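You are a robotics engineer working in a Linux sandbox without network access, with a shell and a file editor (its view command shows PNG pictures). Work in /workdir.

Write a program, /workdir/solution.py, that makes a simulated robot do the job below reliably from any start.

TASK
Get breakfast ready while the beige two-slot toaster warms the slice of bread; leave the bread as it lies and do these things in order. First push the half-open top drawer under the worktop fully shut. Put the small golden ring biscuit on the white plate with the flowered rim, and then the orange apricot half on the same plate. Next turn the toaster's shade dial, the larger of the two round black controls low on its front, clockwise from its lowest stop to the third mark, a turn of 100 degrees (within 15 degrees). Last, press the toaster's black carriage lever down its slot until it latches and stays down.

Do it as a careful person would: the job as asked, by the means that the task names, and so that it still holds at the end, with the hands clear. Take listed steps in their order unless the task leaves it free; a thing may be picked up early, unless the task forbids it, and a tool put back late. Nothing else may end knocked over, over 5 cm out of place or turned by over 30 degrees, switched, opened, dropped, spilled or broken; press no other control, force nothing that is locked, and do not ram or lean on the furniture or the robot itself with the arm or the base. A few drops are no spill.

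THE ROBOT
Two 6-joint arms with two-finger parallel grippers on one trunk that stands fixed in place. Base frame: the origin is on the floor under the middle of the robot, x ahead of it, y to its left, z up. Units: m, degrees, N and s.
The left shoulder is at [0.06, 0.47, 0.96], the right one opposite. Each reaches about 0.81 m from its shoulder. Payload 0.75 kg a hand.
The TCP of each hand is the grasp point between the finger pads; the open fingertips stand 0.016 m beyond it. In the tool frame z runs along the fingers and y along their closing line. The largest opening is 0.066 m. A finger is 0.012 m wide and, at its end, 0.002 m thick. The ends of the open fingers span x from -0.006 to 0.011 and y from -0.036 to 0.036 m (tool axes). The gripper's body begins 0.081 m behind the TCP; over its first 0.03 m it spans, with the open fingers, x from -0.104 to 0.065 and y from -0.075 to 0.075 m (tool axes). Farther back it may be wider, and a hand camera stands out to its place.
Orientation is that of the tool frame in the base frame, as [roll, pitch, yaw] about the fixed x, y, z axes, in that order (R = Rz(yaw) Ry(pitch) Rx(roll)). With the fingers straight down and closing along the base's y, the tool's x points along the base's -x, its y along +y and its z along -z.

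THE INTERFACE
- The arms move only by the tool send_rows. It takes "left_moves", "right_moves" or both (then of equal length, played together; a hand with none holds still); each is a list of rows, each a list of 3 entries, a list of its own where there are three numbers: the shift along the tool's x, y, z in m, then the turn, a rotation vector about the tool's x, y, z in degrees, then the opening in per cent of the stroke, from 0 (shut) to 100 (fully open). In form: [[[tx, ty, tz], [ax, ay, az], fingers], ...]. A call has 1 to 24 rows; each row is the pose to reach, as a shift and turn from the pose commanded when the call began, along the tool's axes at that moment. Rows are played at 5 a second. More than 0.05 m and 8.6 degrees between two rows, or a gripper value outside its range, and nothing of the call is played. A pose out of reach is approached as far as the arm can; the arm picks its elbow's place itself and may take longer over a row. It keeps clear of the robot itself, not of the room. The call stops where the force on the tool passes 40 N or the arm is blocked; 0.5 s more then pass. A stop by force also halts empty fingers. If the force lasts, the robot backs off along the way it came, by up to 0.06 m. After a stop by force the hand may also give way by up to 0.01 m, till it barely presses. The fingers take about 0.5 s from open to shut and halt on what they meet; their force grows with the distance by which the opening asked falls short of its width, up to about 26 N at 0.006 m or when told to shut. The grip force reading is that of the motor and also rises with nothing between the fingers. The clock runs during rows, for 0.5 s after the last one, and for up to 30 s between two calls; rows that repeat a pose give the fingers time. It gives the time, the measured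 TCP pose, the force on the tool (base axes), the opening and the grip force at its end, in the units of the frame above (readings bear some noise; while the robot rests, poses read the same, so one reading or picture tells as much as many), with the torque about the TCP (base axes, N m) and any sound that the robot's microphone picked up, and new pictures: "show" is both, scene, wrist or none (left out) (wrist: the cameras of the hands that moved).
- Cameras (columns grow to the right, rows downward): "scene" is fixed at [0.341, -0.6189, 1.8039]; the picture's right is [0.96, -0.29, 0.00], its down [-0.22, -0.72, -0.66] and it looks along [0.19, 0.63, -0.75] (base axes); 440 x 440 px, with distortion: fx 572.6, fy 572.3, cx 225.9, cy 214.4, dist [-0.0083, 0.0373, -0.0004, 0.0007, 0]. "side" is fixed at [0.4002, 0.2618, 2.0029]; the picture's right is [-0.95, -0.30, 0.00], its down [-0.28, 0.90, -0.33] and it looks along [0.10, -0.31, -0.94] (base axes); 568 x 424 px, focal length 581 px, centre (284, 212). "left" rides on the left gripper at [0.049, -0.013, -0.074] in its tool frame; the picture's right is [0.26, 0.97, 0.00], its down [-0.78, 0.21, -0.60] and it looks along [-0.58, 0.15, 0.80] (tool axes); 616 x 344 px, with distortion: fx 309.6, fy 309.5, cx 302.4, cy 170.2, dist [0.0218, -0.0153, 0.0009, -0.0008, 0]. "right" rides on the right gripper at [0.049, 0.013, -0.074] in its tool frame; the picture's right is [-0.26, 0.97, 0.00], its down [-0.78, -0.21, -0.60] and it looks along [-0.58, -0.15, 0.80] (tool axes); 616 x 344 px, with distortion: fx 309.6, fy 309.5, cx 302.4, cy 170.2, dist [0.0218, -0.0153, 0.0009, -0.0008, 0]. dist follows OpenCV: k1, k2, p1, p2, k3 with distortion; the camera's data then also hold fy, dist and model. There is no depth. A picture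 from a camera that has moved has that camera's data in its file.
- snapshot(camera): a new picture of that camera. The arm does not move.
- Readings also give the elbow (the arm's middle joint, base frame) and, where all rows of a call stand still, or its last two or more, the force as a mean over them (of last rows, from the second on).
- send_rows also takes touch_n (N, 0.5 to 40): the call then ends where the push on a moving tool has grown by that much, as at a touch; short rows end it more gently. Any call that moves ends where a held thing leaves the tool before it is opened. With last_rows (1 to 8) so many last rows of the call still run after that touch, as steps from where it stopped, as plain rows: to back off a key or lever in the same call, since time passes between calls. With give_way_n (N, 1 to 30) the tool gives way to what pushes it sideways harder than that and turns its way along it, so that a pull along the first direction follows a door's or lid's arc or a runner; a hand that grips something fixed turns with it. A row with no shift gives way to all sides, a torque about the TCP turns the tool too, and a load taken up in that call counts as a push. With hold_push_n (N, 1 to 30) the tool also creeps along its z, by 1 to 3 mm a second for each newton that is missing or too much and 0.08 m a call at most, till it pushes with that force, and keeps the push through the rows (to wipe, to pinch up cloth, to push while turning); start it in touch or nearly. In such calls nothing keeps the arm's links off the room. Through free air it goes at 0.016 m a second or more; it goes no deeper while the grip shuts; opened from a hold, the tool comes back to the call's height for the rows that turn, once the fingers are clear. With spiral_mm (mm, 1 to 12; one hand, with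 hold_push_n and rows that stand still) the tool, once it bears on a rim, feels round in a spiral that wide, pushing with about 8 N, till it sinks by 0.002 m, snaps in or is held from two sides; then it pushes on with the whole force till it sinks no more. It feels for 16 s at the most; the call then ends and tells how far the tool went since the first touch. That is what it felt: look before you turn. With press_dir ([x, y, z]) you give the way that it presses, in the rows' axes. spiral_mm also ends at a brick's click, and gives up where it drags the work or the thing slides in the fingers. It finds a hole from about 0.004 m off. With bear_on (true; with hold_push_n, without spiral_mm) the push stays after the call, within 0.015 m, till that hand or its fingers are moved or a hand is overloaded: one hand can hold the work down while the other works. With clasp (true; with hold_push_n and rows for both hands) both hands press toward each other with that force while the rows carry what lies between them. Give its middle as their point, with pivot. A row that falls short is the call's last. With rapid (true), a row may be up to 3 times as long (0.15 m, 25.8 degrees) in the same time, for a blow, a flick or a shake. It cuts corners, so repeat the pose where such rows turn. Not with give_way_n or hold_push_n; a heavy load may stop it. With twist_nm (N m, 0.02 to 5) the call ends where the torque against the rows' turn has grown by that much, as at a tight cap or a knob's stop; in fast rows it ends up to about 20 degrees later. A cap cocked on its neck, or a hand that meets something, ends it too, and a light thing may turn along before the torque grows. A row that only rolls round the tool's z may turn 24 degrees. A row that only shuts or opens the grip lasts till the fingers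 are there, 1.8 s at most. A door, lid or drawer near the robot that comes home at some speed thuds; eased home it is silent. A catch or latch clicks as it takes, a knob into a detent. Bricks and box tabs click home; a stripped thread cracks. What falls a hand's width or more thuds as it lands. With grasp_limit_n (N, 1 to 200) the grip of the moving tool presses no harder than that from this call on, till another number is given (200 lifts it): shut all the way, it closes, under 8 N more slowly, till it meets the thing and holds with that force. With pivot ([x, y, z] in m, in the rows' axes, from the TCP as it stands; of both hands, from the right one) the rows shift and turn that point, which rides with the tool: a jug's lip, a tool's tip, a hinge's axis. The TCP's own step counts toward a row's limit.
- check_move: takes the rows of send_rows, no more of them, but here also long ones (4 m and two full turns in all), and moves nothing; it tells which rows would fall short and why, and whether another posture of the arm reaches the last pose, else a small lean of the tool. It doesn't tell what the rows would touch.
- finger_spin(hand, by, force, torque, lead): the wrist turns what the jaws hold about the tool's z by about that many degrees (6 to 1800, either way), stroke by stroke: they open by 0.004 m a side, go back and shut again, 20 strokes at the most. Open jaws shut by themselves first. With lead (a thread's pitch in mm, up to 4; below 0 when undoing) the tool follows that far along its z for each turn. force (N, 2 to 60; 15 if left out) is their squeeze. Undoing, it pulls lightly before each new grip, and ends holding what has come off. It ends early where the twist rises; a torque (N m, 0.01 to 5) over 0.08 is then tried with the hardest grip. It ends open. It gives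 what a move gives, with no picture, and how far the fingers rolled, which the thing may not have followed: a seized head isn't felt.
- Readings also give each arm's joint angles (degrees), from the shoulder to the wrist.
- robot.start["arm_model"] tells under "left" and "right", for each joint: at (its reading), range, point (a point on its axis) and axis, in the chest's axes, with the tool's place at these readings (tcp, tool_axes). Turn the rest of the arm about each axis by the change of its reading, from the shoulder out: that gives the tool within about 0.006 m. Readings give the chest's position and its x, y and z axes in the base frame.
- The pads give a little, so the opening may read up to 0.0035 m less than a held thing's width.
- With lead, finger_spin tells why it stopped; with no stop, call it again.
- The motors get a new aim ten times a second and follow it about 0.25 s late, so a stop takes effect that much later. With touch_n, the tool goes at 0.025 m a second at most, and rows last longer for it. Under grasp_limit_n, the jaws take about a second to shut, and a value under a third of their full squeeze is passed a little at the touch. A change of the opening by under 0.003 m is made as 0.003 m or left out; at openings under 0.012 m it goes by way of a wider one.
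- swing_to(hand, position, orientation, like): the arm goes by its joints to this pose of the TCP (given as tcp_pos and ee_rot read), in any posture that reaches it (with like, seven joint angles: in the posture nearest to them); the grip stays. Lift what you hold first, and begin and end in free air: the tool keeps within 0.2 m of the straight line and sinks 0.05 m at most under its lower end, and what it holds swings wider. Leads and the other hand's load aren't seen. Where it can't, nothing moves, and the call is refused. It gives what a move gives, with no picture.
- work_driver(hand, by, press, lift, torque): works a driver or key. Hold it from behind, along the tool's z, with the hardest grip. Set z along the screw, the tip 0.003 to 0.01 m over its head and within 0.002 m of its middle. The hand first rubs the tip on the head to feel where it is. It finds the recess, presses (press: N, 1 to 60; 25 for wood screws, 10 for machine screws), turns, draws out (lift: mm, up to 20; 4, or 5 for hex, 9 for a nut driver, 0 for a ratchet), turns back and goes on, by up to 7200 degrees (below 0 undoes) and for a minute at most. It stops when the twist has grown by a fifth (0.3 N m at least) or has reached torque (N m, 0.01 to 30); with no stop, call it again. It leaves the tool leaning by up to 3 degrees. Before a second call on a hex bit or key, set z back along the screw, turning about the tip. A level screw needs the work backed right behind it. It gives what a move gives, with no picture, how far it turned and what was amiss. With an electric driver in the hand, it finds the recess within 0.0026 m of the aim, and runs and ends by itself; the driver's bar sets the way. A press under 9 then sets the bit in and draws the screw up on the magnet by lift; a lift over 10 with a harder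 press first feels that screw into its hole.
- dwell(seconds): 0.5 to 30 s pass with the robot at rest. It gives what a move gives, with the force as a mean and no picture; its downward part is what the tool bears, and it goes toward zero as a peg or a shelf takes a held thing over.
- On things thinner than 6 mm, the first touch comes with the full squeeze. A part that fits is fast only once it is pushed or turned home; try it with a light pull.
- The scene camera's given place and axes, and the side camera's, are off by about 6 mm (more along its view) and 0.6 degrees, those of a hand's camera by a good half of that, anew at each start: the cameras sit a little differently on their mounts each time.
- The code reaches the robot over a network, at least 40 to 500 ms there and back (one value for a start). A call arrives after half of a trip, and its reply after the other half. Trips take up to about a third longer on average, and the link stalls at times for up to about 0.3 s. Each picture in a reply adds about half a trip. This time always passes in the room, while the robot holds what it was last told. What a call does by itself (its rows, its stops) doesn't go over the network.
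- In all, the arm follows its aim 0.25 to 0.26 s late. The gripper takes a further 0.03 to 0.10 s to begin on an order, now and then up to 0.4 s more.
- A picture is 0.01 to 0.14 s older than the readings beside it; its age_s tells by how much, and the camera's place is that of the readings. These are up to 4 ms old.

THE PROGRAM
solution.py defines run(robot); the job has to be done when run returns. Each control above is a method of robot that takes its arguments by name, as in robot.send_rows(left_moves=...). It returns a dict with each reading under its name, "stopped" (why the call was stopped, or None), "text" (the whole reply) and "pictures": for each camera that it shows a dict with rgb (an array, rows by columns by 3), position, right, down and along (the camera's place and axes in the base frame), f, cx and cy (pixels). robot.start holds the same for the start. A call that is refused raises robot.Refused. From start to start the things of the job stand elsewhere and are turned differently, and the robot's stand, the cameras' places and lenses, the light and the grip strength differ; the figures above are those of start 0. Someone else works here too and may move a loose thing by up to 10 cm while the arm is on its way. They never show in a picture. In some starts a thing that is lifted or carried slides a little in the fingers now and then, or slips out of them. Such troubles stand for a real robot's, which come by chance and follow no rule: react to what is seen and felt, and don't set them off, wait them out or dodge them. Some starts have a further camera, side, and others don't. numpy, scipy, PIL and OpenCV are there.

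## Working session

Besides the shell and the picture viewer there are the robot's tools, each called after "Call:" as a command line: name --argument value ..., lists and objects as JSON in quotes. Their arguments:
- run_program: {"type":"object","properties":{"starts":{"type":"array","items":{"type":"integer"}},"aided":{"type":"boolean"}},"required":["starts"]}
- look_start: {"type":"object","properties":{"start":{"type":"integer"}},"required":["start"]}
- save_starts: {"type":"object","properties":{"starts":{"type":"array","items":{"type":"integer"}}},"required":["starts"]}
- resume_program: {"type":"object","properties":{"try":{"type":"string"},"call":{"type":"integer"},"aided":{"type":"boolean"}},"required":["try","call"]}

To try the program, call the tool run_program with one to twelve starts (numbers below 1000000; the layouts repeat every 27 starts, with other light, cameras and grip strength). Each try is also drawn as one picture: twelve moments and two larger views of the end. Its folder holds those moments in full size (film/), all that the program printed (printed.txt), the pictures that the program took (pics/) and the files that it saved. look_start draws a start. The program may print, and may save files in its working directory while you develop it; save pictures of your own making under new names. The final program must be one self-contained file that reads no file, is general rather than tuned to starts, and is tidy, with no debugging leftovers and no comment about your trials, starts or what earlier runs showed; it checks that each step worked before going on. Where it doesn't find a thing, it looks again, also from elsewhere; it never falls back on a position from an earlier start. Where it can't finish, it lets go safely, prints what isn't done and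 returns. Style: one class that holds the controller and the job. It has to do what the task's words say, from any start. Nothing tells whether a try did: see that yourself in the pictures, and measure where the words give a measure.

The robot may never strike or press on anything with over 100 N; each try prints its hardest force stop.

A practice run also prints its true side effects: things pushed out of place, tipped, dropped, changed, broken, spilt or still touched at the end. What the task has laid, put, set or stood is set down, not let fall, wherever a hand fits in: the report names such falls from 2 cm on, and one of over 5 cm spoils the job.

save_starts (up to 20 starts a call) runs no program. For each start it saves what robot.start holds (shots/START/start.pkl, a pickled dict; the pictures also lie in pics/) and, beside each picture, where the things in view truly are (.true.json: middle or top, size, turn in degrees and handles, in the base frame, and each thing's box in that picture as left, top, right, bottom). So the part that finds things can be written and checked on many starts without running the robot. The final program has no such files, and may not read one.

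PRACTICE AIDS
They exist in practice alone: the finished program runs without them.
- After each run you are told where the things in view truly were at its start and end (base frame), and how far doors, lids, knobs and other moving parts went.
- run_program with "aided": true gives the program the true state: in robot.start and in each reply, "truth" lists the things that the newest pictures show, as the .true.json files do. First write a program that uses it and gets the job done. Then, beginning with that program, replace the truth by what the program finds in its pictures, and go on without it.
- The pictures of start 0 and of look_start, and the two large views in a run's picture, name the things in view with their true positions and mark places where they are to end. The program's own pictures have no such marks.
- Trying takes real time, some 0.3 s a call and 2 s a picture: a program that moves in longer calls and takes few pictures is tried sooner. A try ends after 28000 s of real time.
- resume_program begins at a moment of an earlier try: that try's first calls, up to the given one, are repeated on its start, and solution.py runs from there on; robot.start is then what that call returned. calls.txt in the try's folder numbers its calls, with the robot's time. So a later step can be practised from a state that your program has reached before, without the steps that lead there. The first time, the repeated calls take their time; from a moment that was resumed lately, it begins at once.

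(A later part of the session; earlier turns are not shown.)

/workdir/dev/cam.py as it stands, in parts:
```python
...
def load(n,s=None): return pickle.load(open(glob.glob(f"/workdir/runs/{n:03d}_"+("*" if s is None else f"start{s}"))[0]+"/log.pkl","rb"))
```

Call:
run_program --starts '[135081,208279,281477,354675,427873,501075,574273,647472,720662,793861,867062,940262]'

```text
start 135081: the program ran to its end; ended at 495 s after 338 calls; force stops 1, the hardest at 40 N; side effects: none; picture: runs/039_start135081/film.png
truly, at the start (base frame, m): top right sink run drawer middle [0.732, -0.206, 0.778], slid to 0.09 (shut 0.0, open 0.475); ring biscuit middle [0.696, 0.261, 0.915], turned -159.0 degrees; floral plate middle [0.66, 0.1, 0.92], turned 90.0 degrees; apricot half middle [0.609, -0.094, 0.918], turned 25.0 degrees; toaster browning dial middle [0.692, -0.15, 0.948], turned to 0.0 degrees (shut 0.0, open 250.0); toaster lever middle [0.801, -0.12, 1.036], slid to -0.0 (shut 0.0, open 0.076); tongs middle [0.635, 0.506, 0.925], turned 90.0 degrees
truly, at the end (base frame, m): top right sink run drawer middle [0.822, -0.206, 0.778], slid to 0.0001 (shut 0.0, open 0.475); ring biscuit middle [0.642, 0.129, 0.92], turned 179.0 degrees; floral plate middle [0.66, 0.1, 0.92], turned 90.0 degrees; apricot half middle [0.669, 0.071, 0.923], turned 35.0 degrees; toaster browning dial middle [0.692, -0.15, 0.948], turned to 100.0 degrees (shut 0.0, open 250.0); toaster lever middle [0.801, -0.12, 0.961], slid to 0.0754 (shut 0.0, open 0.076); tongs middle [0.635, 0.506, 0.925], turned 90.0 degrees
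truly, parts that move: top right sink run drawer slides from 0 (shut) to 475 (open) mm: 90 at the start, 0.1 to 90 on the way, 0.1 at the end; toaster browning dial turns from 0 (shut) to 250 (open) degrees: 0 at the start, 0 to 100.1 on the way, 100 at the end; toaster lever slides from 0 (shut) to 76 (open) mm: -0 at the start, -0 to 75.9 on the way, 75.4 at the end; right hot plate heat dial turns from 210 (shut) to 0 (open) degrees: 210 at the start, 210 to 210 on the way, 210 at the end; waffle iron switch slides from 0 (shut) to 14 (open) mm: -0 at the start, -0 to -0 on the way, -0 at the end; waffle iron lid turns from 0 (shut) to 102 (open) degrees: -0 at the start, -0 to -0 on the way, -0 at the end; toaster cancel button slides from 0 (shut) to 2 (open) mm: -0 at the start, -0 to -0 on the way, -0 at the end; blender speed dial turns from 0 (shut) to 120 (open) degrees: 0 at the start, 0 to 0 on the way, 0 at the end
Breakfast is ready.

start 208279: the program ran to its end; ended at 298 s after 284 calls; force stops 0; side effects: none; picture: runs/039_start208279/film.png
truly, at the start (base frame, m): top right sink run drawer middle [0.732, -0.256, 0.778], slid to 0.09 (shut 0.0, open 0.475); ring biscuit middle [0.599, 0.232, 0.915], turned -132.0 degrees; floral plate middle [0.66, 0.05, 0.92], turned 90.0 degrees; apricot half middle [0.608, -0.163, 0.918], turned 50.0 degrees; toaster browning dial middle [0.692, -0.2, 0.948], turned to 0.0 degrees (shut 0.0, open 250.0); toaster lever middle [0.801, -0.17, 1.036], slid to -0.0 (shut 0.0, open 0.076); tongs middle [0.635, 0.456, 0.925], turned 90.0 degrees
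truly, at the end (base frame, m): top right sink run drawer middle [0.822, -0.256, 0.778], slid to 0.0001 (shut 0.0, open 0.475); ring biscuit middle [0.645, 0.078, 0.92], turned -140.0 degrees; floral plate middle [0.66, 0.05, 0.92], turned 90.0 degrees; apricot half middle [0.626, 0.027, 0.923], turned 61.0 degrees; toaster browning dial middle [0.692, -0.2, 0.948], turned to 99.8 degrees (shut 0.0, open 250.0); toaster lever middle [0.801, -0.17, 0.961], slid to 0.0754 (shut 0.0, open 0.076); tongs middle [0.635, 0.456, 0.925], turned 90.0 degrees
truly, parts that move: top right sink run drawer slides from 0 (shut) to 475 (open) mm: 90 at the start, 0.1 to 90 on the way, 0.1 at the end; toaster browning dial turns from 0 (shut) to 250 (open) degrees: 0 at the start, 0 to 99.8 on the way, 99.8 at the end; toaster lever slides from 0 (shut) to 76 (open) mm: -0 at the start, -0 to 75.9 on the way, 75.4 at the end; right hot plate heat dial turns from 210 (shut) to 0 (open) degrees: 210 at the start, 210 to 210 on the way, 210 at the end; waffle iron switch slides from 0 (shut) to 14 (open) mm: -0 at the start, -0 to -0 on the way, -0 at the end; toaster cancel button slides from 0 (shut) to 2 (open) mm: -0 at the start, -0 to -0 on the way, -0 at the end; waffle iron lid turns from 0 (shut) to 102 (open) degrees: -0 at the start, -0 to -0 on the way, -0 at the end; blender speed dial turns from 0 (shut) to 120 (open) degrees: 0 at the start, 0 to 0 on the way, 0 at the end
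Breakfast is ready.

start 281477: the program ran to its end; ended at 397 s after 359 calls; force stops 10, the hardest at 40 N; side effects: none; picture: runs/039_start281477/film.png
truly, at the start (base frame, m): top right sink run drawer middle [0.732, -0.206, 0.778], slid to 0.09 (shut 0.0, open 0.475); ring biscuit middle [0.722, 0.274, 0.915], turned 103.0 degrees; floral plate middle [0.66, 0.1, 0.92], turned 90.0 degrees; apricot half middle [0.627, -0.11, 0.918], turned -158.0 degrees; toaster browning dial middle [0.692, -0.15, 0.948], turned to 0.0 degrees (shut 0.0, open 250.0); toaster lever middle [0.801, -0.12, 1.036], slid to -0.0 (shut 0.0, open 0.076); tongs middle [0.635, 0.506, 0.925], turned 90.0 degrees
truly, at the end (base frame, m): top right sink run drawer middle [0.822, -0.206, 0.778], slid to 0.0 (shut 0.0, open 0.475); ring biscuit middle [0.653, 0.132, 0.92], turned 90.0 degrees; floral plate middle [0.66, 0.1, 0.92], turned 90.0 degrees; apricot half middle [0.65, 0.073, 0.923], turned -150.0 degrees; toaster browning dial middle [0.692, -0.15, 0.948], turned to 100.1 degrees (shut 0.0, open 250.0); toaster lever middle [0.801, -0.12, 0.961], slid to 0.0754 (shut 0.0, open 0.076); tongs middle [0.635, 0.506, 0.925], turned 90.0 degrees
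truly, parts that move: top right sink run drawer slides from 0 (shut) to 475 (open) mm: 90 at the start, 0 to 90 on the way, 0 at the end; toaster browning dial turns from 0 (shut) to 250 (open) degrees: 0 at the start, 0 to 100.5 on the way, 100.1 at the end; toaster lever slides from 0 (shut) to 76 (open) mm: -0 at the start, -0 to 76 on the way, 75.4 at the end; right hot plate heat dial turns from 210 (shut) to 0 (open) degrees: 210 at the start, 210 to 210 on the way, 210 at the end; waffle iron switch slides from 0 (shut) to 14 (open) mm: -0 at the start, -0 to -0 on the way, -0 at the end; toaster cancel button slides from 0 (shut) to 2 (open) mm: -0 at the start, -0 to -0 on the way, -0 at the end; waffle iron lid turns from 0 (shut) to 102 (open) degrees: -0 at the start, -0 to -0 on the way, -0 at the end; blender speed dial turns from 0 (shut) to 120 (open) degrees: 0 at the start, 0 to 0 on the way, 0 at the end
Breakfast is ready.

start 354675: the program ran to its end; ended at 346 s after 323 calls; force stops 0; side effects: none; picture: runs/039_start354675/film.png
truly, at the start (base frame, m): top right sink run drawer middle [0.732, -0.206, 0.778], slid to 0.09 (shut 0.0, open 0.475); ring biscuit middle [0.717, 0.297, 0.915], turned -34.0 degrees; floral plate middle [0.66, 0.1, 0.92], turned 90.0 degrees; apricot half middle [0.655, -0.129, 0.918], turned 43.0 degrees; toaster browning dial middle [0.692, -0.15, 0.948], turned to 0.0 degrees (shut 0.0, open 250.0); toaster lever middle [0.801, -0.12, 1.036], slid to -0.0 (shut 0.0, open 0.076); tongs middle [0.635, 0.506, 0.925], turned 90.0 degrees
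truly, at the end (base frame, m): top right sink run drawer middle [0.822, -0.206, 0.778], slid to 0.0 (shut 0.0, open 0.475); ring biscuit middle [0.647, 0.126, 0.92], turned -50.0 degrees; floral plate middle [0.66, 0.1, 0.92], turned 90.0 degrees; apricot half middle [0.65, 0.075, 0.923], turned 46.0 degrees; toaster browning dial middle [0.692, -0.15, 0.948], turned to 99.9 degrees (shut 0.0, open 250.0); toaster lever middle [0.801, -0.12, 0.961], slid to 0.0754 (shut 0.0, open 0.076); tongs middle [0.635, 0.506, 0.925], turned 90.0 degrees
truly, parts that move: top right sink run drawer slides from 0 (shut) to 475 (open) mm: 90 at the start, 0 to 90 on the way, 0 at the end; toaster browning dial turns from 0 (shut) to 250 (open) degrees: 0 at the start, 0 to 99.9 on the way, 99.9 at the end; toaster lever slides from 0 (shut) to 76 (open) mm: -0 at the start, -0 to 76 on the way, 75.4 at the end; right hot plate heat dial turns from 210 (shut) to 0 (open) degrees: 210 at the start, 210 to 210 on the way, 210 at the end; waffle iron switch slides from 0 (shut) to 14 (open) mm: -0 at the start, -0 to -0 on the way, -0 at the end; toaster cancel button slides from 0 (shut) to 2 (open) mm: -0 at the start, -0 to -0 on the way, -0 at the end; waffle iron lid turns from 0 (shut) to 102 (open) degrees: -0 at the start, -0 to -0 on the way, -0 at the end; blender speed dial turns from 0 (shut) to 120 (open) degrees: 0 at the start, 0 to 0 on the way, 0 at the end
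Breakfast is ready.

start 427873: the program ran to its end; ended at 417 s after 327 calls; force stops 3, the hardest at 40 N; side effects: none; picture: runs/039_start427873/film.png
truly, at the start (base frame, m): top right sink run drawer middle [0.732, -0.206, 0.778], slid to 0.09 (shut 0.0, open 0.475); ring biscuit middle [0.661, 0.305, 0.915], turned -122.0 degrees; floral plate middle [0.652, 0.108, 0.92], turned -90.0 degrees; apricot half middle [0.627, -0.14, 0.918], turned 125.0 degrees; toaster browning dial middle [0.692, -0.15, 0.948], turned to 0.0 degrees (shut 0.0, open 250.0); toaster lever middle [0.801, -0.12, 1.036], slid to -0.0 (shut 0.0, open 0.076); tongs middle [0.635, 0.506, 0.925], turned 90.0 degrees
truly, at the end (base frame, m): top right sink run drawer middle [0.822, -0.206, 0.778], slid to 0.0 (shut 0.0, open 0.475); ring biscuit middle [0.635, 0.135, 0.92], turned -136.0 degrees; floral plate middle [0.652, 0.108, 0.92], turned -90.0 degrees; apricot half middle [0.633, 0.084, 0.923], turned 126.0 degrees; toaster browning dial middle [0.692, -0.15, 0.948], turned to 100.0 degrees (shut 0.0, open 250.0); toaster lever middle [0.801, -0.12, 0.961], slid to 0.0754 (shut 0.0, open 0.076); tongs middle [0.635, 0.506, 0.925], turned 90.0 degrees
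truly, parts that move: top right sink run drawer slides from 0 (shut) to 475 (open) mm: 90 at the start, -0 to 90 on the way, 0 at the end; toaster browning dial turns from 0 (shut) to 250 (open) degrees: 0 at the start, 0 to 101.3 on the way, 100 at the end; toaster lever slides from 0 (shut) to 76 (open) mm: -0 at the start, -0 to 76 on the way, 75.4 at the end; right hot plate heat dial turns from 210 (shut) to 0 (open) degrees: 210 at the start, 210 to 210 on the way, 210 at the end; waffle iron switch slides from 0 (shut) to 14 (open) mm: -0 at the start, -0 to -0 on the way, -0 at the end; toaster cancel button slides from 0 (shut) to 2 (open) mm: -0 at the start, -0 to -0 on the way, -0 at the end; waffle iron lid turns from 0 (shut) to 102 (open) degrees: -0 at the start, -0 to -0 on the way, -0 at the end; blender speed dial turns from 0 (shut) to 120 (open) degrees: 0 at the start, 0 to 0 on the way, 0 at the end
Breakfast is ready.

start 501075: the program ran to its end; ended at 373 s after 319 calls; force stops 0; side effects: none; picture: runs/039_start501075/film.png
truly, at the start (base frame, m): top right sink run drawer middle [0.732, -0.206, 0.778], slid to 0.09 (shut 0.0, open 0.475); ring biscuit middle [0.601, 0.28, 0.915], turned 114.0 degrees; floral plate middle [0.66, 0.1, 0.92], turned 90.0 degrees; apricot half middle [0.599, -0.073, 0.918], turned 55.0 degrees; toaster browning dial middle [0.692, -0.15, 0.948], turned to 0.0 degrees (shut 0.0, open 250.0); toaster lever middle [0.801, -0.12, 1.036], slid to -0.0 (shut 0.0, open 0.076); tongs middle [0.635, 0.506, 0.925], turned 90.0 degrees
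truly, at the end (base frame, m): top right sink run drawer middle [0.822, -0.206, 0.778], slid to 0.0 (shut 0.0, open 0.475); ring biscuit middle [0.639, 0.128, 0.92], turned 105.0 degrees; floral plate middle [0.66, 0.1, 0.92], turned 90.0 degrees; apricot half middle [0.64, 0.077, 0.923], turned 64.0 degrees; toaster browning dial middle [0.692, -0.15, 0.948], turned to 99.8 degrees (shut 0.0, open 250.0); toaster lever middle [0.801, -0.12, 0.961], slid to 0.0754 (shut 0.0, open 0.076); tongs middle [0.635, 0.506, 0.925], turned 90.0 degrees
truly, parts that move: top right sink run drawer slides from 0 (shut) to 475 (open) mm: 90 at the start, 0 to 90 on the way, 0 at the end; toaster browning dial turns from 0 (shut) to 250 (open) degrees: 0 at the start, 0 to 99.8 on the way, 99.8 at the end; toaster lever slides from 0 (shut) to 76 (open) mm: -0 at the start, -0 to 75.9 on the way, 75.4 at the end; right hot plate heat dial turns from 210 (shut) to 0 (open) degrees: 210 at the start, 210 to 210 on the way, 210 at the end; waffle iron switch slides from 0 (shut) to 14 (open) mm: -0 at the start, -0 to -0 on the way, -0 at the end; waffle iron lid turns from 0 (shut) to 102 (open) degrees: -0 at the start, -0 to -0 on the way, -0 at the end; toaster cancel button slides from 0 (shut) to 2 (open) mm: -0 at the start, -0 to -0 on the way, -0 at the end; blender speed dial turns from 0 (shut) to 120 (open) degrees: 0 at the start, 0 to 0 on the way, 0 at the end
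Breakfast is ready.

start 574273: the program ran to its end; ended at 389 s after 323 calls; force stops 0; side effects: none; picture: runs/039_start574273/film.png
truly, at the start (base frame, m): top right sink run drawer middle [0.732, -0.206, 0.778], slid to 0.09 (shut 0.0, open 0.475); ring biscuit middle [0.646, 0.279, 0.915], turned -51.0 degrees; floral plate middle [0.66, 0.1, 0.92], turned 90.0 degrees; apricot half middle [0.607, -0.154, 0.918], turned 136.0 degrees; toaster browning dial middle [0.692, -0.15, 0.948], turned to 0.0 degrees (shut 0.0, open 250.0); toaster lever middle [0.801, -0.12, 1.036], slid to -0.0 (shut 0.0, open 0.076); tongs middle [0.635, 0.506, 0.925], turned 90.0 degrees
truly, at the end (base frame, m): top right sink run drawer middle [0.822, -0.206, 0.778], slid to 0.0 (shut 0.0, open 0.475); ring biscuit middle [0.645, 0.126, 0.92], turned -60.0 degrees; floral plate middle [0.66, 0.1, 0.92], turned 90.0 degrees; apricot half middle [0.648, 0.075, 0.923], turned 144.0 degrees; toaster browning dial middle [0.692, -0.15, 0.948], turned to 99.9 degrees (shut 0.0, open 250.0); toaster lever middle [0.801, -0.12, 0.961], slid to 0.0754 (shut 0.0, open 0.076); tongs middle [0.635, 0.506, 0.925], turned 90.0 degrees
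truly, parts that move: top right sink run drawer slides from 0 (shut) to 475 (open) mm: 90 at the start, 0 to 90 on the way, 0 at the end; toaster browning dial turns from 0 (shut) to 250 (open) degrees: 0 at the start, 0 to 99.9 on the way, 99.9 at the end; toaster lever slides from 0 (shut) to 76 (open) mm: -0 at the start, -0 to 75.9 on the way, 75.4 at the end; right hot plate heat dial turns from 210 (shut) to 0 (open) degrees: 210 at the start, 210 to 210 on the way, 210 at the end; waffle iron switch slides from 0 (shut) to 14 (open) mm: -0 at the start, -0 to -0 on the way, -0 at the end; toaster cancel button slides from 0 (shut) to 2 (open) mm: -0 at the start, -0 to -0 on the way, -0 at the end; waffle iron lid turns from 0 (shut) to 102 (open) degrees: -0 at the start, -0 to -0 on the way, -0 at the end; blender speed dial turns from 0 (shut) to 120 (open) degrees: 0 at the start, 0 to 0 on the way, 0 at the end
Breakfast is ready.

start 647472: the program ran to its end; ended at 342 s after 324 calls; force stops 0; side effects: none; picture: runs/039_start647472/film.png
truly, at the start (base frame, m): top right sink run drawer middle [0.732, -0.206, 0.778], slid to 0.09 (shut 0.0, open 0.475); ring biscuit middle [0.613, 0.279, 0.915], turned 37.0 degrees; floral plate middle [0.66, 0.1, 0.92], turned 90.0 degrees; apricot half middle [0.613, -0.124, 0.918], turned 56.0 degrees; toaster browning dial middle [0.692, -0.15, 0.948], turned to 0.0 degrees (shut 0.0, open 250.0); toaster lever middle [0.801, -0.12, 1.036], slid to -0.0 (shut 0.0, open 0.076); tongs middle [0.635, 0.506, 0.925], turned 90.0 degrees
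truly, at the end (base frame, m): top right sink run drawer middle [0.822, -0.206, 0.778], slid to 0.0 (shut 0.0, open 0.475); ring biscuit middle [0.639, 0.134, 0.92], turned 24.0 degrees; floral plate middle [0.662, 0.107, 0.92], turned 88.0 degrees; apricot half middle [0.645, 0.075, 0.923], turned 28.0 degrees; toaster browning dial middle [0.692, -0.15, 0.948], turned to 100.0 degrees (shut 0.0, open 250.0); toaster lever middle [0.801, -0.12, 0.961], slid to 0.0754 (shut 0.0, open 0.076); tongs middle [0.635, 0.506, 0.925], turned 90.0 degrees
truly, parts that move: top right sink run drawer slides from 0 (shut) to 475 (open) mm: 90 at the start, 0 to 90 on the way, 0 at the end; toaster browning dial turns from 0 (shut) to 250 (open) degrees: 0 at the start, 0 to 100 on the way, 100 at the end; toaster lever slides from 0 (shut) to 76 (open) mm: -0 at the start, -0 to 75.8 on the way, 75.4 at the end; right hot plate heat dial turns from 210 (shut) to 0 (open) degrees: 210 at the start, 210 to 210 on the way, 210 at the end; waffle iron switch slides from 0 (shut) to 14 (open) mm: -0 at the start, -0 to -0 on the way, -0 at the end; waffle iron lid turns from 0 (shut) to 102 (open) degrees: -0 at the start, -0 to -0 on the way, -0 at the end; toaster cancel button slides from 0 (shut) to 2 (open) mm: -0 at the start, -0 to -0 on the way, -0 at the end; blender speed dial turns from 0 (shut) to 120 (open) degrees: 0 at the start, 0 to 0 on the way, 0 at the end
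Breakfast is ready.

start 720662: the program ran to its end; ended at 371 s after 322 calls; force stops 0; side effects: none; picture: runs/039_start720662/film.png
truly, at the start (base frame, m): top right sink run drawer middle [0.732, -0.206, 0.778], slid to 0.09 (shut 0.0, open 0.475); ring biscuit middle [0.73, 0.248, 0.915], turned -174.0 degrees; floral plate middle [0.66, 0.1, 0.92], turned 90.0 degrees; apricot half middle [0.636, -0.072, 0.918], turned -55.0 degrees; toaster browning dial middle [0.692, -0.15, 0.948], turned to 0.0 degrees (shut 0.0, open 250.0); toaster lever middle [0.801, -0.12, 1.036], slid to -0.0 (shut 0.0, open 0.076); tongs middle [0.635, 0.506, 0.925], turned 90.0 degrees
truly, at the end (base frame, m): top right sink run drawer middle [0.822, -0.206, 0.778], slid to 0.0001 (shut 0.0, open 0.475); ring biscuit middle [0.653, 0.132, 0.92], turned -180.0 degrees; floral plate middle [0.66, 0.1, 0.92], turned 90.0 degrees; apricot half middle [0.651, 0.073, 0.923], turned -54.0 degrees; toaster browning dial middle [0.692, -0.151, 0.948], turned to 99.9 degrees (shut 0.0, open 250.0); toaster lever middle [0.801, -0.12, 0.961], slid to 0.0754 (shut 0.0, open 0.076); tongs middle [0.635, 0.506, 0.925], turned 90.0 degrees
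truly, parts that move: top right sink run drawer slides from 0 (shut) to 475 (open) mm: 90 at the start, 0.1 to 90 on the way, 0.1 at the end; toaster browning dial turns from 0 (shut) to 250 (open) degrees: 0 at the start, 0 to 99.9 on the way, 99.9 at the end; toaster lever slides from 0 (shut) to 76 (open) mm: -0 at the start, -0 to 76 on the way, 75.4 at the end; right hot plate heat dial turns from 210 (shut) to 0 (open) degrees: 210 at the start, 210 to 210 on the way, 210 at the end; waffle iron switch slides from 0 (shut) to 14 (open) mm: -0 at the start, -0 to -0 on the way, -0 at the end; toaster cancel button slides from 0 (shut) to 2 (open) mm: -0 at the start, -0 to -0 on the way, -0 at the end; waffle iron lid turns from 0 (shut) to 102 (open) degrees: -0 at the start, -0 to -0 on the way, -0 at the end; blender speed dial turns from 0 (shut) to 120 (open) degrees: 0 at the start, 0 to 0 on the way, 0 at the end
Breakfast is ready.

start 793861: the program ran to its end; ended at 354 s after 331 calls; force stops 3, the hardest at 40 N; side effects: none; picture: runs/039_start793861/film.png
truly, at the start (base frame, m): top right sink run drawer middle [0.732, -0.206, 0.778], slid to 0.09 (shut 0.0, open 0.475); ring biscuit middle [0.675, 0.249, 0.915], turned 114.0 degrees; floral plate middle [0.66, 0.1, 0.92], turned 90.0 degrees; apricot half middle [0.614, -0.105, 0.918], turned -175.0 degrees; toaster browning dial middle [0.692, -0.15, 0.948], turned to 0.0 degrees (shut 0.0, open 250.0); toaster lever middle [0.801, -0.12, 1.036], slid to -0.0 (shut 0.0, open 0.076); tongs middle [0.635, 0.506, 0.925], turned 90.0 degrees
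truly, at the end (base frame, m): top right sink run drawer middle [0.822, -0.206, 0.778], slid to 0.0 (shut 0.0, open 0.475); ring biscuit middle [0.636, 0.123, 0.92], turned 104.0 degrees; floral plate middle [0.66, 0.1, 0.92], turned 90.0 degrees; apricot half middle [0.649, 0.073, 0.923], turned -172.0 degrees; toaster browning dial middle [0.691, -0.15, 0.948], turned to 99.8 degrees (shut 0.0, open 250.0); toaster lever middle [0.801, -0.12, 0.961], slid to 0.0754 (shut 0.0, open 0.076); tongs middle [0.635, 0.506, 0.925], turned 90.0 degrees
truly, parts that move: top right sink run drawer slides from 0 (shut) to 475 (open) mm: 90 at the start, 0 to 90 on the way, 0 at the end; toaster browning dial turns from 0 (shut) to 250 (open) degrees: 0 at the start, 0 to 99.8 on the way, 99.8 at the end; toaster lever slides from 0 (shut) to 76 (open) mm: -0 at the start, -0 to 76 on the way, 75.4 at the end; right hot plate heat dial turns from 210 (shut) to 0 (open) degrees: 210 at the start, 210 to 210 on the way, 210 at the end; waffle iron switch slides from 0 (shut) to 14 (open) mm: -0 at the start, -0 to -0 on the way, -0 at the end; toaster cancel button slides from 0 (shut) to 2 (open) mm: -0 at the start, -0 to -0 on the way, -0 at the end; waffle iron lid turns from 0 (shut) to 102 (open) degrees: -0 at the start, -0 to -0 on the way, -0 at the end; blender speed dial turns from 0 (shut) to 120 (open) degrees: 0 at the start, 0 to 0 on the way, 0 at the end
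Breakfast is ready.

start 867062: the program ran to its end; ended at 374 s after 346 calls; force stops 2, the hardest at 40 N; side effects: none; picture: runs/039_start867062/film.png
truly, at the start (base frame, m): top right sink run drawer middle [0.732, -0.206, 0.778], slid to 0.09 (shut 0.0, open 0.475); ring biscuit middle [0.723, 0.308, 0.915], turned 15.0 degrees; floral plate middle [0.66, 0.1, 0.92], turned 90.0 degrees; apricot half middle [0.622, -0.087, 0.918], turned -62.0 degrees; toaster browning dial middle [0.692, -0.15, 0.948], turned to 0.0 degrees (shut 0.0, open 250.0); toaster lever middle [0.801, -0.12, 1.036], slid to -0.0 (shut 0.0, open 0.076); tongs middle [0.635, 0.506, 0.925], turned 90.0 degrees
truly, at the end (base frame, m): top right sink run drawer middle [0.822, -0.206, 0.778], slid to 0.0 (shut 0.0, open 0.475); ring biscuit middle [0.652, 0.131, 0.92], turned 1.0 degrees; floral plate middle [0.66, 0.1, 0.92], turned 90.0 degrees; apricot half middle [0.646, 0.074, 0.923], turned -67.0 degrees; toaster browning dial middle [0.692, -0.15, 0.948], turned to 100.1 degrees (shut 0.0, open 250.0); toaster lever middle [0.801, -0.12, 0.961], slid to 0.0754 (shut 0.0, open 0.076); tongs middle [0.635, 0.506, 0.925], turned 90.0 degrees
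truly, parts that move: top right sink run drawer slides from 0 (shut) to 475 (open) mm: 90 at the start, 0 to 90 on the way, 0 at the end; toaster browning dial turns from 0 (shut) to 250 (open) degrees: 0 at the start, 0 to 100.3 on the way, 100.1 at the end; toaster lever slides from 0 (shut) to 76 (open) mm: -0 at the start, -0 to 76 on the way, 75.4 at the end; right hot plate heat dial turns from 210 (shut) to 0 (open) degrees: 210 at the start, 210 to 210 on the way, 210 at the end; waffle iron switch slides from 0 (shut) to 14 (open) mm: -0 at the start, -0 to -0 on the way, -0 at the end; waffle iron lid turns from 0 (shut) to 102 (open) degrees: -0 at the start, -0 to -0 on the way, -0 at the end; toaster cancel button slides from 0 (shut) to 2 (open) mm: -0 at the start, -0 to -0 on the way, -0 at the end; blender speed dial turns from 0 (shut) to 120 (open) degrees: 0 at the start, 0 to 0 on the way, 0 at the end
Breakfast is ready.

start 940262: the program ran to its end; ended at 370 s after 285 calls; force stops 0; side effects: none; picture: runs/039_start940262/film.png
truly, at the start (base frame, m): top right sink run drawer middle [0.732, -0.206, 0.778], slid to 0.09 (shut 0.0, open 0.475); ring biscuit middle [0.606, 0.32, 0.915], turned 127.0 degrees; floral plate middle [0.66, 0.1, 0.92], turned 90.0 degrees; apricot half middle [0.602, -0.093, 0.918], turned 31.0 degrees; toaster browning dial middle [0.692, -0.15, 0.948], turned to 0.0 degrees (shut 0.0, open 250.0); toaster lever middle [0.801, -0.12, 1.036], slid to -0.0 (shut 0.0, open 0.076); tongs middle [0.635, 0.506, 0.925], turned 90.0 degrees
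truly, at the end (base frame, m): top right sink run drawer middle [0.822, -0.206, 0.778], slid to 0.0 (shut 0.0, open 0.475); ring biscuit middle [0.638, 0.129, 0.92], turned 120.0 degrees; floral plate middle [0.66, 0.1, 0.92], turned 90.0 degrees; apricot half middle [0.654, 0.076, 0.923], turned 40.0 degrees; toaster browning dial middle [0.692, -0.15, 0.948], turned to 100.0 degrees (shut 0.0, open 250.0); toaster lever middle [0.801, -0.12, 0.961], slid to 0.0754 (shut 0.0, open 0.076); tongs middle [0.635, 0.506, 0.925], turned 90.0 degrees
truly, parts that move: top right sink run drawer slides from 0 (shut) to 475 (open) mm: 90 at the start, 0 to 90 on the way, 0 at the end; toaster browning dial turns from 0 (shut) to 250 (open) degrees: 0 at the start, 0 to 100 on the way, 100 at the end; toaster lever slides from 0 (shut) to 76 (open) mm: -0 at the start, -0 to 76 on the way, 75.4 at the end; right hot plate heat dial turns from 210 (shut) to 0 (open) degrees: 210 at the start, 210 to 210 on the way, 210 at the end; waffle iron switch slides from 0 (shut) to 14 (open) mm: -0 at the start, -0 to -0 on the way, -0 at the end; waffle iron lid turns from 0 (shut) to 102 (open) degrees: -0 at the start, -0 to -0 on the way, -0 at the end; toaster cancel button slides from 0 (shut) to 2 (open) mm: -0 at the start, -0 to -0 on the way, -0 at the end; blender speed dial turns from 0 (shut) to 120 (open) degrees: 0 at the start, 0 to 0 on the way, 0 at the end
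Breakfast is ready.
```

```bash
cd /workdir; ls runs/039_start281477; head -c 900 runs/039_start281477/calls.txt; echo; for d in runs/03[679]_start*; do echo "$(basename $d) calls=$(wc -l < $d/calls.txt) force=$(grep -c 'passed its limit' $d/calls.txt) left=$(grep -c 'left the tool' $d/calls.txt) other=$(grep -i 'stop' $d/calls.txt | grep -vc 'passed its limit\|left the tool') thud=$(grep -c thud $d/calls.txt) | $(cat $d/printed.txt | tr '\n' ' ')"; done; grep -i stop runs/039_start281477/calls.txt | cut -c1-220
```

```text
calls.txt
film
film.png
pics
printed.txt
solution.py
1 1.2 s dwell
2 1.3 s snapshot
3 2.8 s swing_to
4 3.9 s dwell
5 4.1 s snapshot
6 5.6 s swing_to
7 6.7 s dwell
8 6.8 s snapshot
9 8.8 s swing_to
10 9.9 s dwell
11 10.0 s snapshot
12 11.2 s swing_to
13 12.3 s dwell
14 12.4 s snapshot
15 14.3 s swing_to
16 15.4 s dwell
17 15.5 s snapshot
18 16.8 s swing_to
19 17.9 s dwell
20 18.0 s snapshot
21 20.0 s swing_to
22 21.1 s dwell
23 21.2 s snapshot
24 22.7 s swing_to
25 23.9 s dwell
26 23.9 s snapshot
27 25.2 s swing_to
28 31.1 s dwell
29 31.3 s snapshot
30 32.8 s swing_to
31 33.9 s dwell
32 34.0 s snapshot
33 35.5 s swing_to
34 36.6 s dwell
35 36.8 s snapshot
36 38.7 s swing_to
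37 39.8 s dwell
38 40.0 s snapshot
39 41.2 s swing_to
40 42.3 s dwell
41 42.4 s snapshot
42 44.3 s swing_to
43 45.4 s dwell
44 45.5 s snapshot
45 46.8 s swing_to
46 47.9 s dwell
47 48.0 s snapshot
48 50.0 s swing_to
49 51.1 s dwell
50 51.2 s snapshot
51 52.7 s swing_to
5
036_start3012 calls=285 force=0 left=0 other=0 thud=0 | Breakfast is ready. 
036_start3121 calls=347 force=0 left=0 other=0 thud=0 | Breakfast is ready. 
036_start3230 calls=326 force=0 left=0 other=0 thud=0 | Breakfast is ready. 
036_start3339 calls=285 force=0 left=0 other=0 thud=0 | Breakfast is ready. 
036_start3448 calls=324 force=0 left=0 other=0 thud=0 | Breakfast is ready. 
036_start3557 calls=283 force=0 left=0 other=0 thud=0 | Breakfast is ready. 
036_start3666 calls=322 force=0 left=0 other=0 thud=0 | Breakfast is ready. 
036_start3775 calls=331 force=0 left=0 other=0 thud=0 | Breakfast is ready. 
036_start3884 calls=321 force=0 left=0 other=0 thud=0 | Breakfast is ready. 
036_start3993 calls=329 force=0 left=0 other=0 thud=0 | Breakfast is ready. 
036_start4102 calls=337 force=0 left=0 other=0 thud=0 | Breakfast is ready. 
036_start4211 calls=358 force=0 left=0 other=0 thud=0 | Breakfast is ready. 
037_start105581 calls=346 force=0 left=0 other=0 thud=0 | Breakfast is ready. 
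037_start216693 calls=284 force=0 left=0 other=0 thud=0 | Breakfast is ready. 
037_start327705 calls=330 force=0 left=0 other=0 thud=0 | Breakfast is ready. 
037_start438817 calls=323 force=0 left=0 other=0 thud=0 | Breakfast is ready. 
037_start50021 calls=328 force=0 left=0 other=0 thud=0 | Breakfast is ready. 
037_start549929 calls=285 force=0 left=0 other=0 thud=0 | Breakfast is ready. 
037_start61133 calls=341 force=0 left=0 other=0 thud=0 | Breakfast is ready. 
037_start651031 calls=338 force=0 left=0 other=0 thud=0 | Breakfast is ready. 
037_start72245 calls=346 force=0 left=0 other=0 thud=0 | Breakfast is ready. 
037_start762143 calls=289 force=0 left=0 other=0 thud=0 | Breakfast is ready. 
037_start83357 calls=293 force=0 left=0 other=0 thud=0 | Breakfast is ready. 
037_start94469 calls=329 force=0 left=0 other=0 thud=0 | Breakfast is ready. 
039_start135081 calls=338 force=0 left=0 other=0 thud=0 | Breakfast is ready. 
039_start208279 calls=284 force=0 left=0 other=0 thud=0 | Breakfast is ready. 
039_start281477 calls=359 force=0 left=0 other=0 thud=0 | Breakfast is ready. 
039_start354675 calls=323 force=0 left=0 other=0 thud=0 | Breakfast is ready. 
039_start427873 calls=327 force=0 left=0 other=0 thud=0 | Breakfast is ready. 
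039_start501075 calls=319 force=0 left=0 other=0 thud=0 | Breakfast is ready. 
039_start574273 calls=323 force=0 left=0 other=0 thud=0 | Breakfast is ready. 
039_start647472 calls=324 force=0 left=0 other=0 thud=0 | Breakfast is ready. 
039_start720662 calls=322 force=0 left=0 other=0 thud=0 | Breakfast is ready. 
039_start793861 calls=331 force=0 left=0 other=0 thud=0 | Breakfast is ready. 
039_start867062 calls=346 force=0 left=0 other=0 thud=0 | Breakfast is ready. 
039_start940262 calls=285 force=0 left=0 other=0 thud=0 | Breakfast is ready. 
```

View /workdir/runs/039_start281477/film.png

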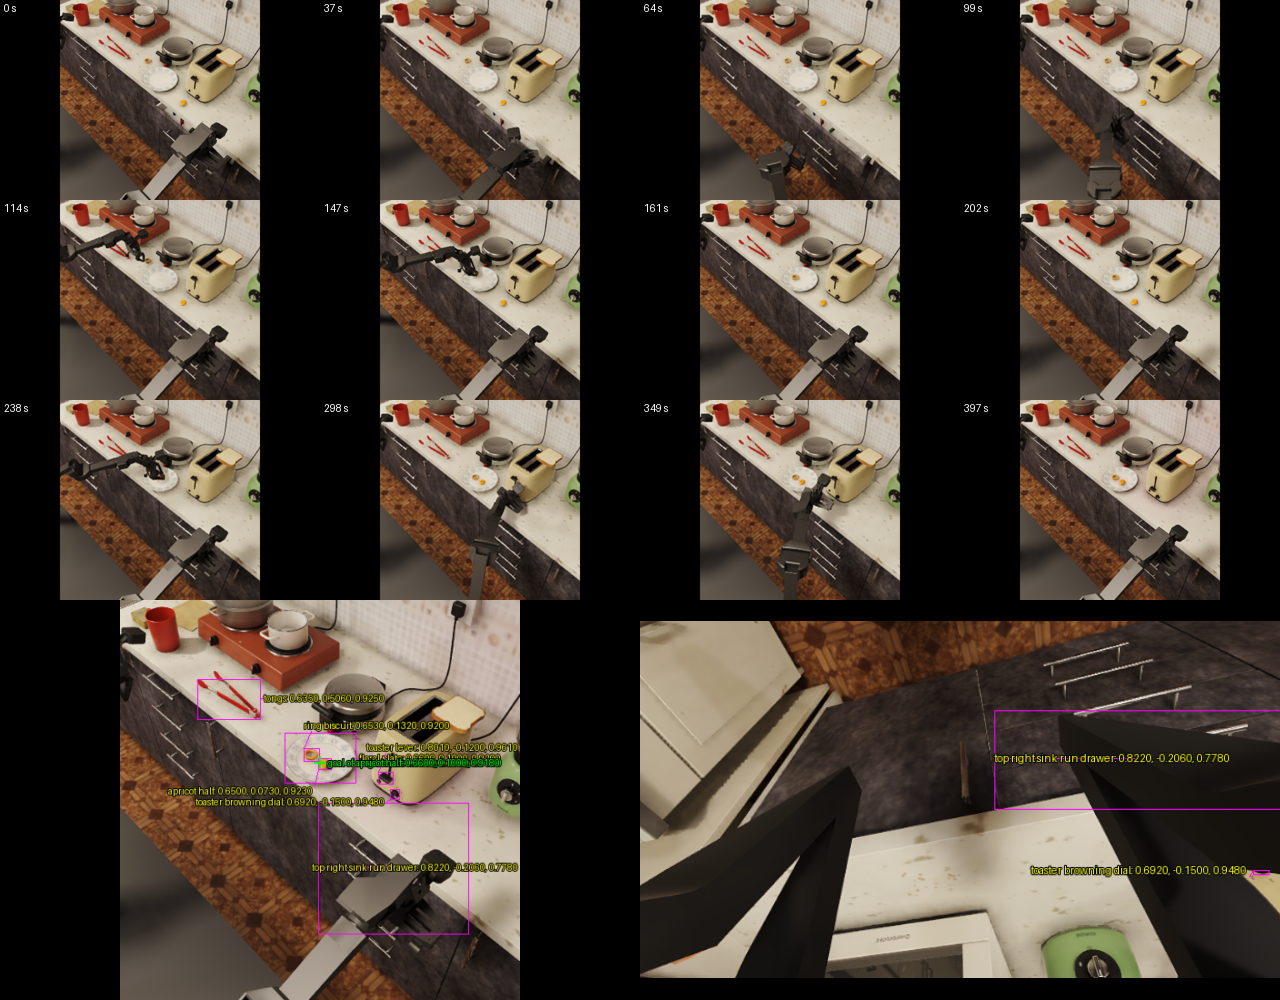

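View /workdir/runs/039_start647472/film.png

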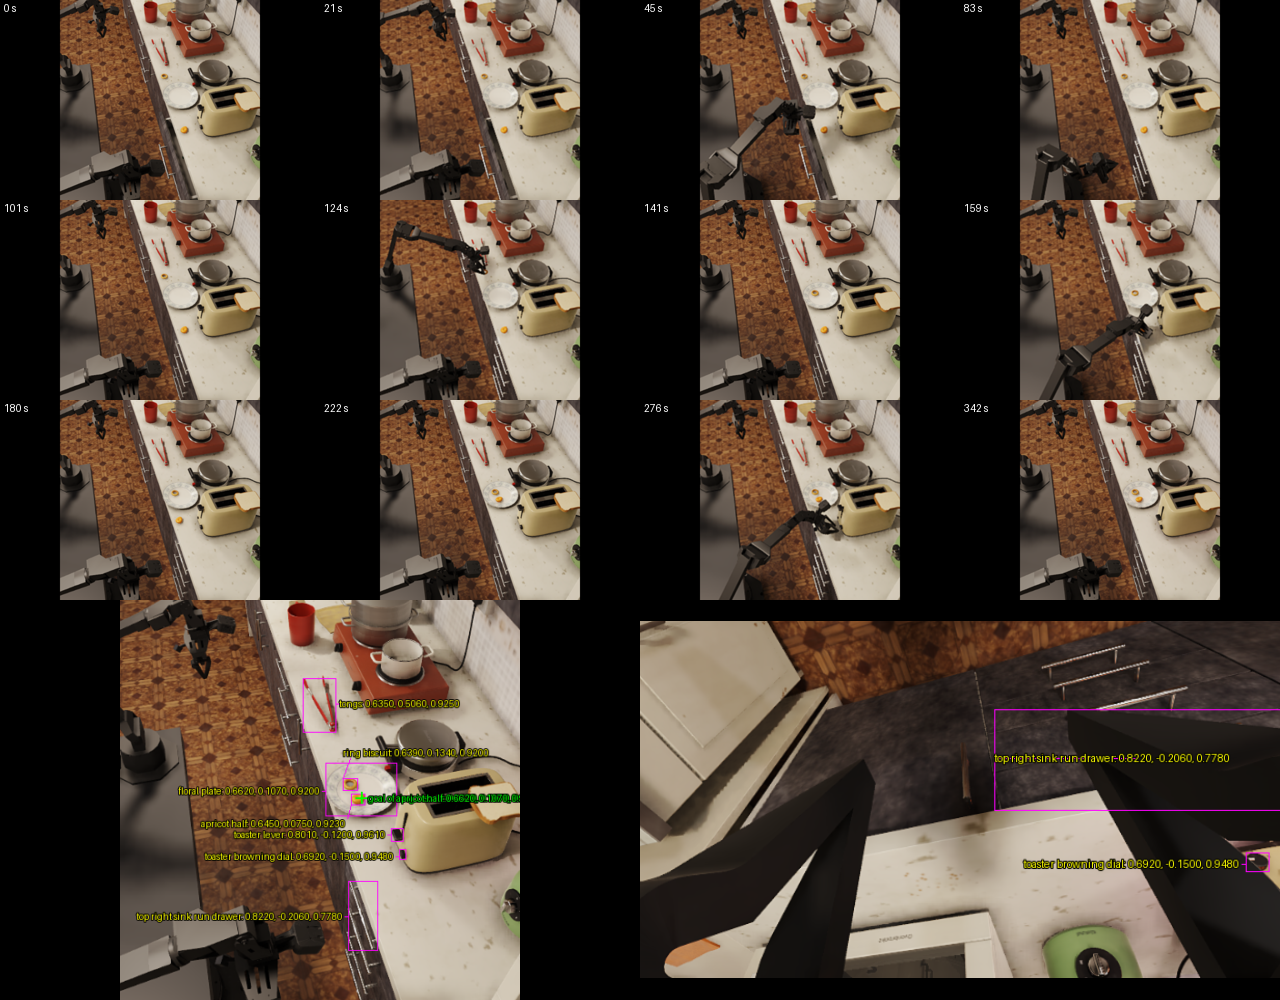

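```bash
cd /workdir; for d in runs/039_start*; do echo "$(basename $d) $(ls $d/pics | grep png | sed 's/[0-9]*_//; s/\.png//; s/scene/S/; s/side//; s/left/l/; s/right/r/' | tr -d '\n' | cut -c20-)"; done; for d in runs/036_start4211 runs/037_start72245; do echo "$(basename $d) $(ls $d/pics | grep png | sed 's/[0-9]*_//; s/\.png//; s/scene/S/; s/side//; s/left/l/; s/right/r/' | tr -d '\n' | cut -c20-)"; done; ls runs/039_start647472/pics | grep png | tr '\n' ' '
```

```text
039_start135081 rrrrrrSSlllSlSSSSlllSSrrrSrSSSlllSlSSrrrrrrrrrrrrrrr
039_start208279 rrrrrrSSlllSlSSSSrrrSrSSrrrrrrrrrrrrrrr
039_start281477 rrrrrrSSlllSlSSSSrrrSrSSSlllSlSSrrrrrrrrrrrrrrrr
039_start354675 rrrrrrSSlllSlSSSSrrrSrSSSlllSlSSrrrrrrrrrrrrrrr
039_start427873 rrrrrrSSlllSlSSSSrrrSrSSSlllSlSSrrrrrrrrrrrrrrr
039_start501075 rrrrrrSSlllSlSSSSlllSlSSlllSlSSrrrrrrrrrrrrrrr
039_start574273 rrrrrrSSlllSlSSSSrrrSrSSSlllSlSSrrrrrrrrrrrrrrr
039_start647472 rrrrrrSSlllSlSSSSrrrSrSSSlllSlSSrrrrrrrrrrrrrrr
039_start720662 rrrrrrSSlllSlSSSSrrrSrSSSlllSlSSrrrrrrrrrrrrrrr
039_start793861 rrrrrrSSlllSlSSSSrrrSrSSSlllSlSSrrrrrrrrrrrrrrr
039_start867062 rrrrrrSSlllSlSSSSlllSSrrrSrSSSlllSlSSrrrrrrrrrrrrrrr
039_start940262 rrrrrrSSlllSlSSSSlllSlSSrrrrrrrrrrrrrrr
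036_start4211 rrrrrrSSlllSlSSSSrrrSrSSSlllSlSSlllSlSSrrrrrrrrrrrrrrr
037_start72245 rrrrrrSSlllSlSSSSlllSlSSlllSlSSlllSlSSrrrrrrrrrrrrrrr
000_left.png 000_right.png 000_scene.png 000_side.png 002_left.png 005_left.png 009_left.png 012_left.png 016_left.png 019_left.png 023_left.png 026_left.png 030_left.png 034_right.png 037_right.png 041_right.png 044_right.png 048_right.png 051_right.png 055_right.png 058_right.png 062_right.png 099_right.png 102_right.png 106_right.png 109_right.png 111_scene.png 112_scene.png 113_side.png 116_left.png 120_left.png 123_left.png 124_scene.png 125_side.png 128_left.png 140_scene.png 141_side.png 153_scene.png 154_scene.png 155_scene.png 156_side.png 159_right.png 162_right.png 166_right.png 167_scene.png 168_side.png 171_right.png 183_scene.png 184_side.png 196_scene.png 197_scene.png 198_side.png 201_left.png 204_left.png 207_left.png 208_scene.png 209_side.png 212_left.png 223_scene.png 224_side.png 237_scene.png 240_right.png 243_right.png 246_right.png 251_right.png 268_right.png 285_right.png 303_right.png 306_right.png 309_right.png 312_right.png 315_right.png 346_right.png 349_right.png 352_right.png 355_right.png 
```

```bash
cd /workdir; ls runs/039_start501075/pics | grep png | tail -42 | head -28 | tr '\n' ' '; python3 - <<'EOF'
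import cv2,glob,json,numpy as np
def crop(f,P,r=70,z=3):
    j=json.load(open(f[:-4]+'.json')); im=cv2.imread(f)
    A=np.c_[j['right'],j['down'],j['along']]; l=(np.array(P)-j['position'])@A
    u,v=j['f']*l[0]/l[2]+j['cx'],j['f']*l[1]/l[2]+j['cy']
    c=cv2.resize(cv2.getRectSubPix(im,(2*r,2*r),(u,v)),None,fx=2,fy=2,interpolation=cv2.INTER_CUBIC)
    cv2.putText(c,f.split('/')[-1][:3],(4,16),0,.55,(0,0,255),2)
    for k in range(0,4*r,40): cv2.circle(c,(k,2*r),1,(255,0,0),-1); cv2.circle(c,(2*r,k),1,(255,0,0),-1)
    return c
a=[crop(f'runs/039_start647472/pics/{n}_side.png',[.64,.05,.91]) for n in (156,168,184,198,224)]
fs=sorted(glob.glob('runs/039_start501075/pics/*_scene.png'))[-8:]
print(fs)
b=[crop(f,[.62,-.0,.91]) for f in (fs[1],fs[2],fs[3],fs[5],fs[7])]
cv2.imwrite('dev/v039.png',np.vstack([np.hstack(a),np.hstack(b)]))
EOF
```

```text
126_scene.png 127_side.png 130_left.png 142_scene.png 143_side.png 155_scene.png 156_scene.png 157_scene.png 158_side.png 161_left.png 164_left.png 168_left.png 169_scene.png 170_side.png 173_left.png 191_scene.png 192_scene.png 193_side.png 196_left.png 199_left.png 202_left.png 203_scene.png 204_side.png 207_left.png 218_scene.png 219_side.png 232_scene.png 235_right.png ['runs/039_start501075/pics/156_scene.png', 'runs/039_start501075/pics/157_scene.png', 'runs/039_start501075/pics/169_scene.png', 'runs/039_start501075/pics/191_scene.png', 'runs/039_start501075/pics/192_scene.png', 'runs/039_start501075/pics/203_scene.png', 'runs/039_start501075/pics/218_scene.png', 'runs/039_start501075/pics/232_scene.png']
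```

View /workdir/dev/v039.png

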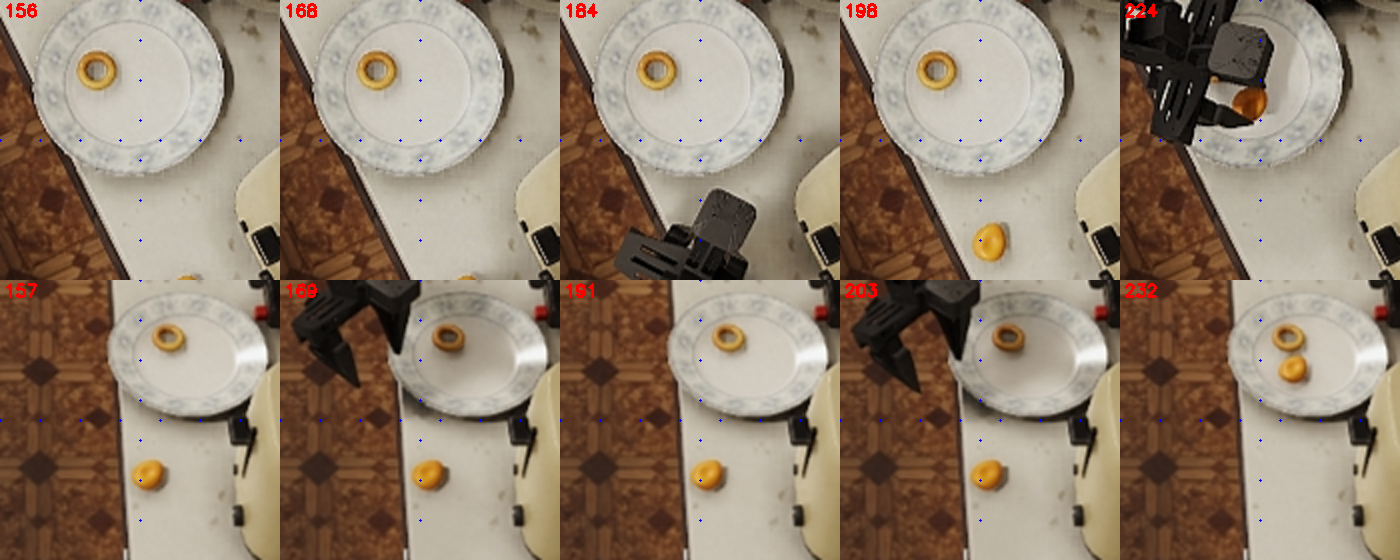

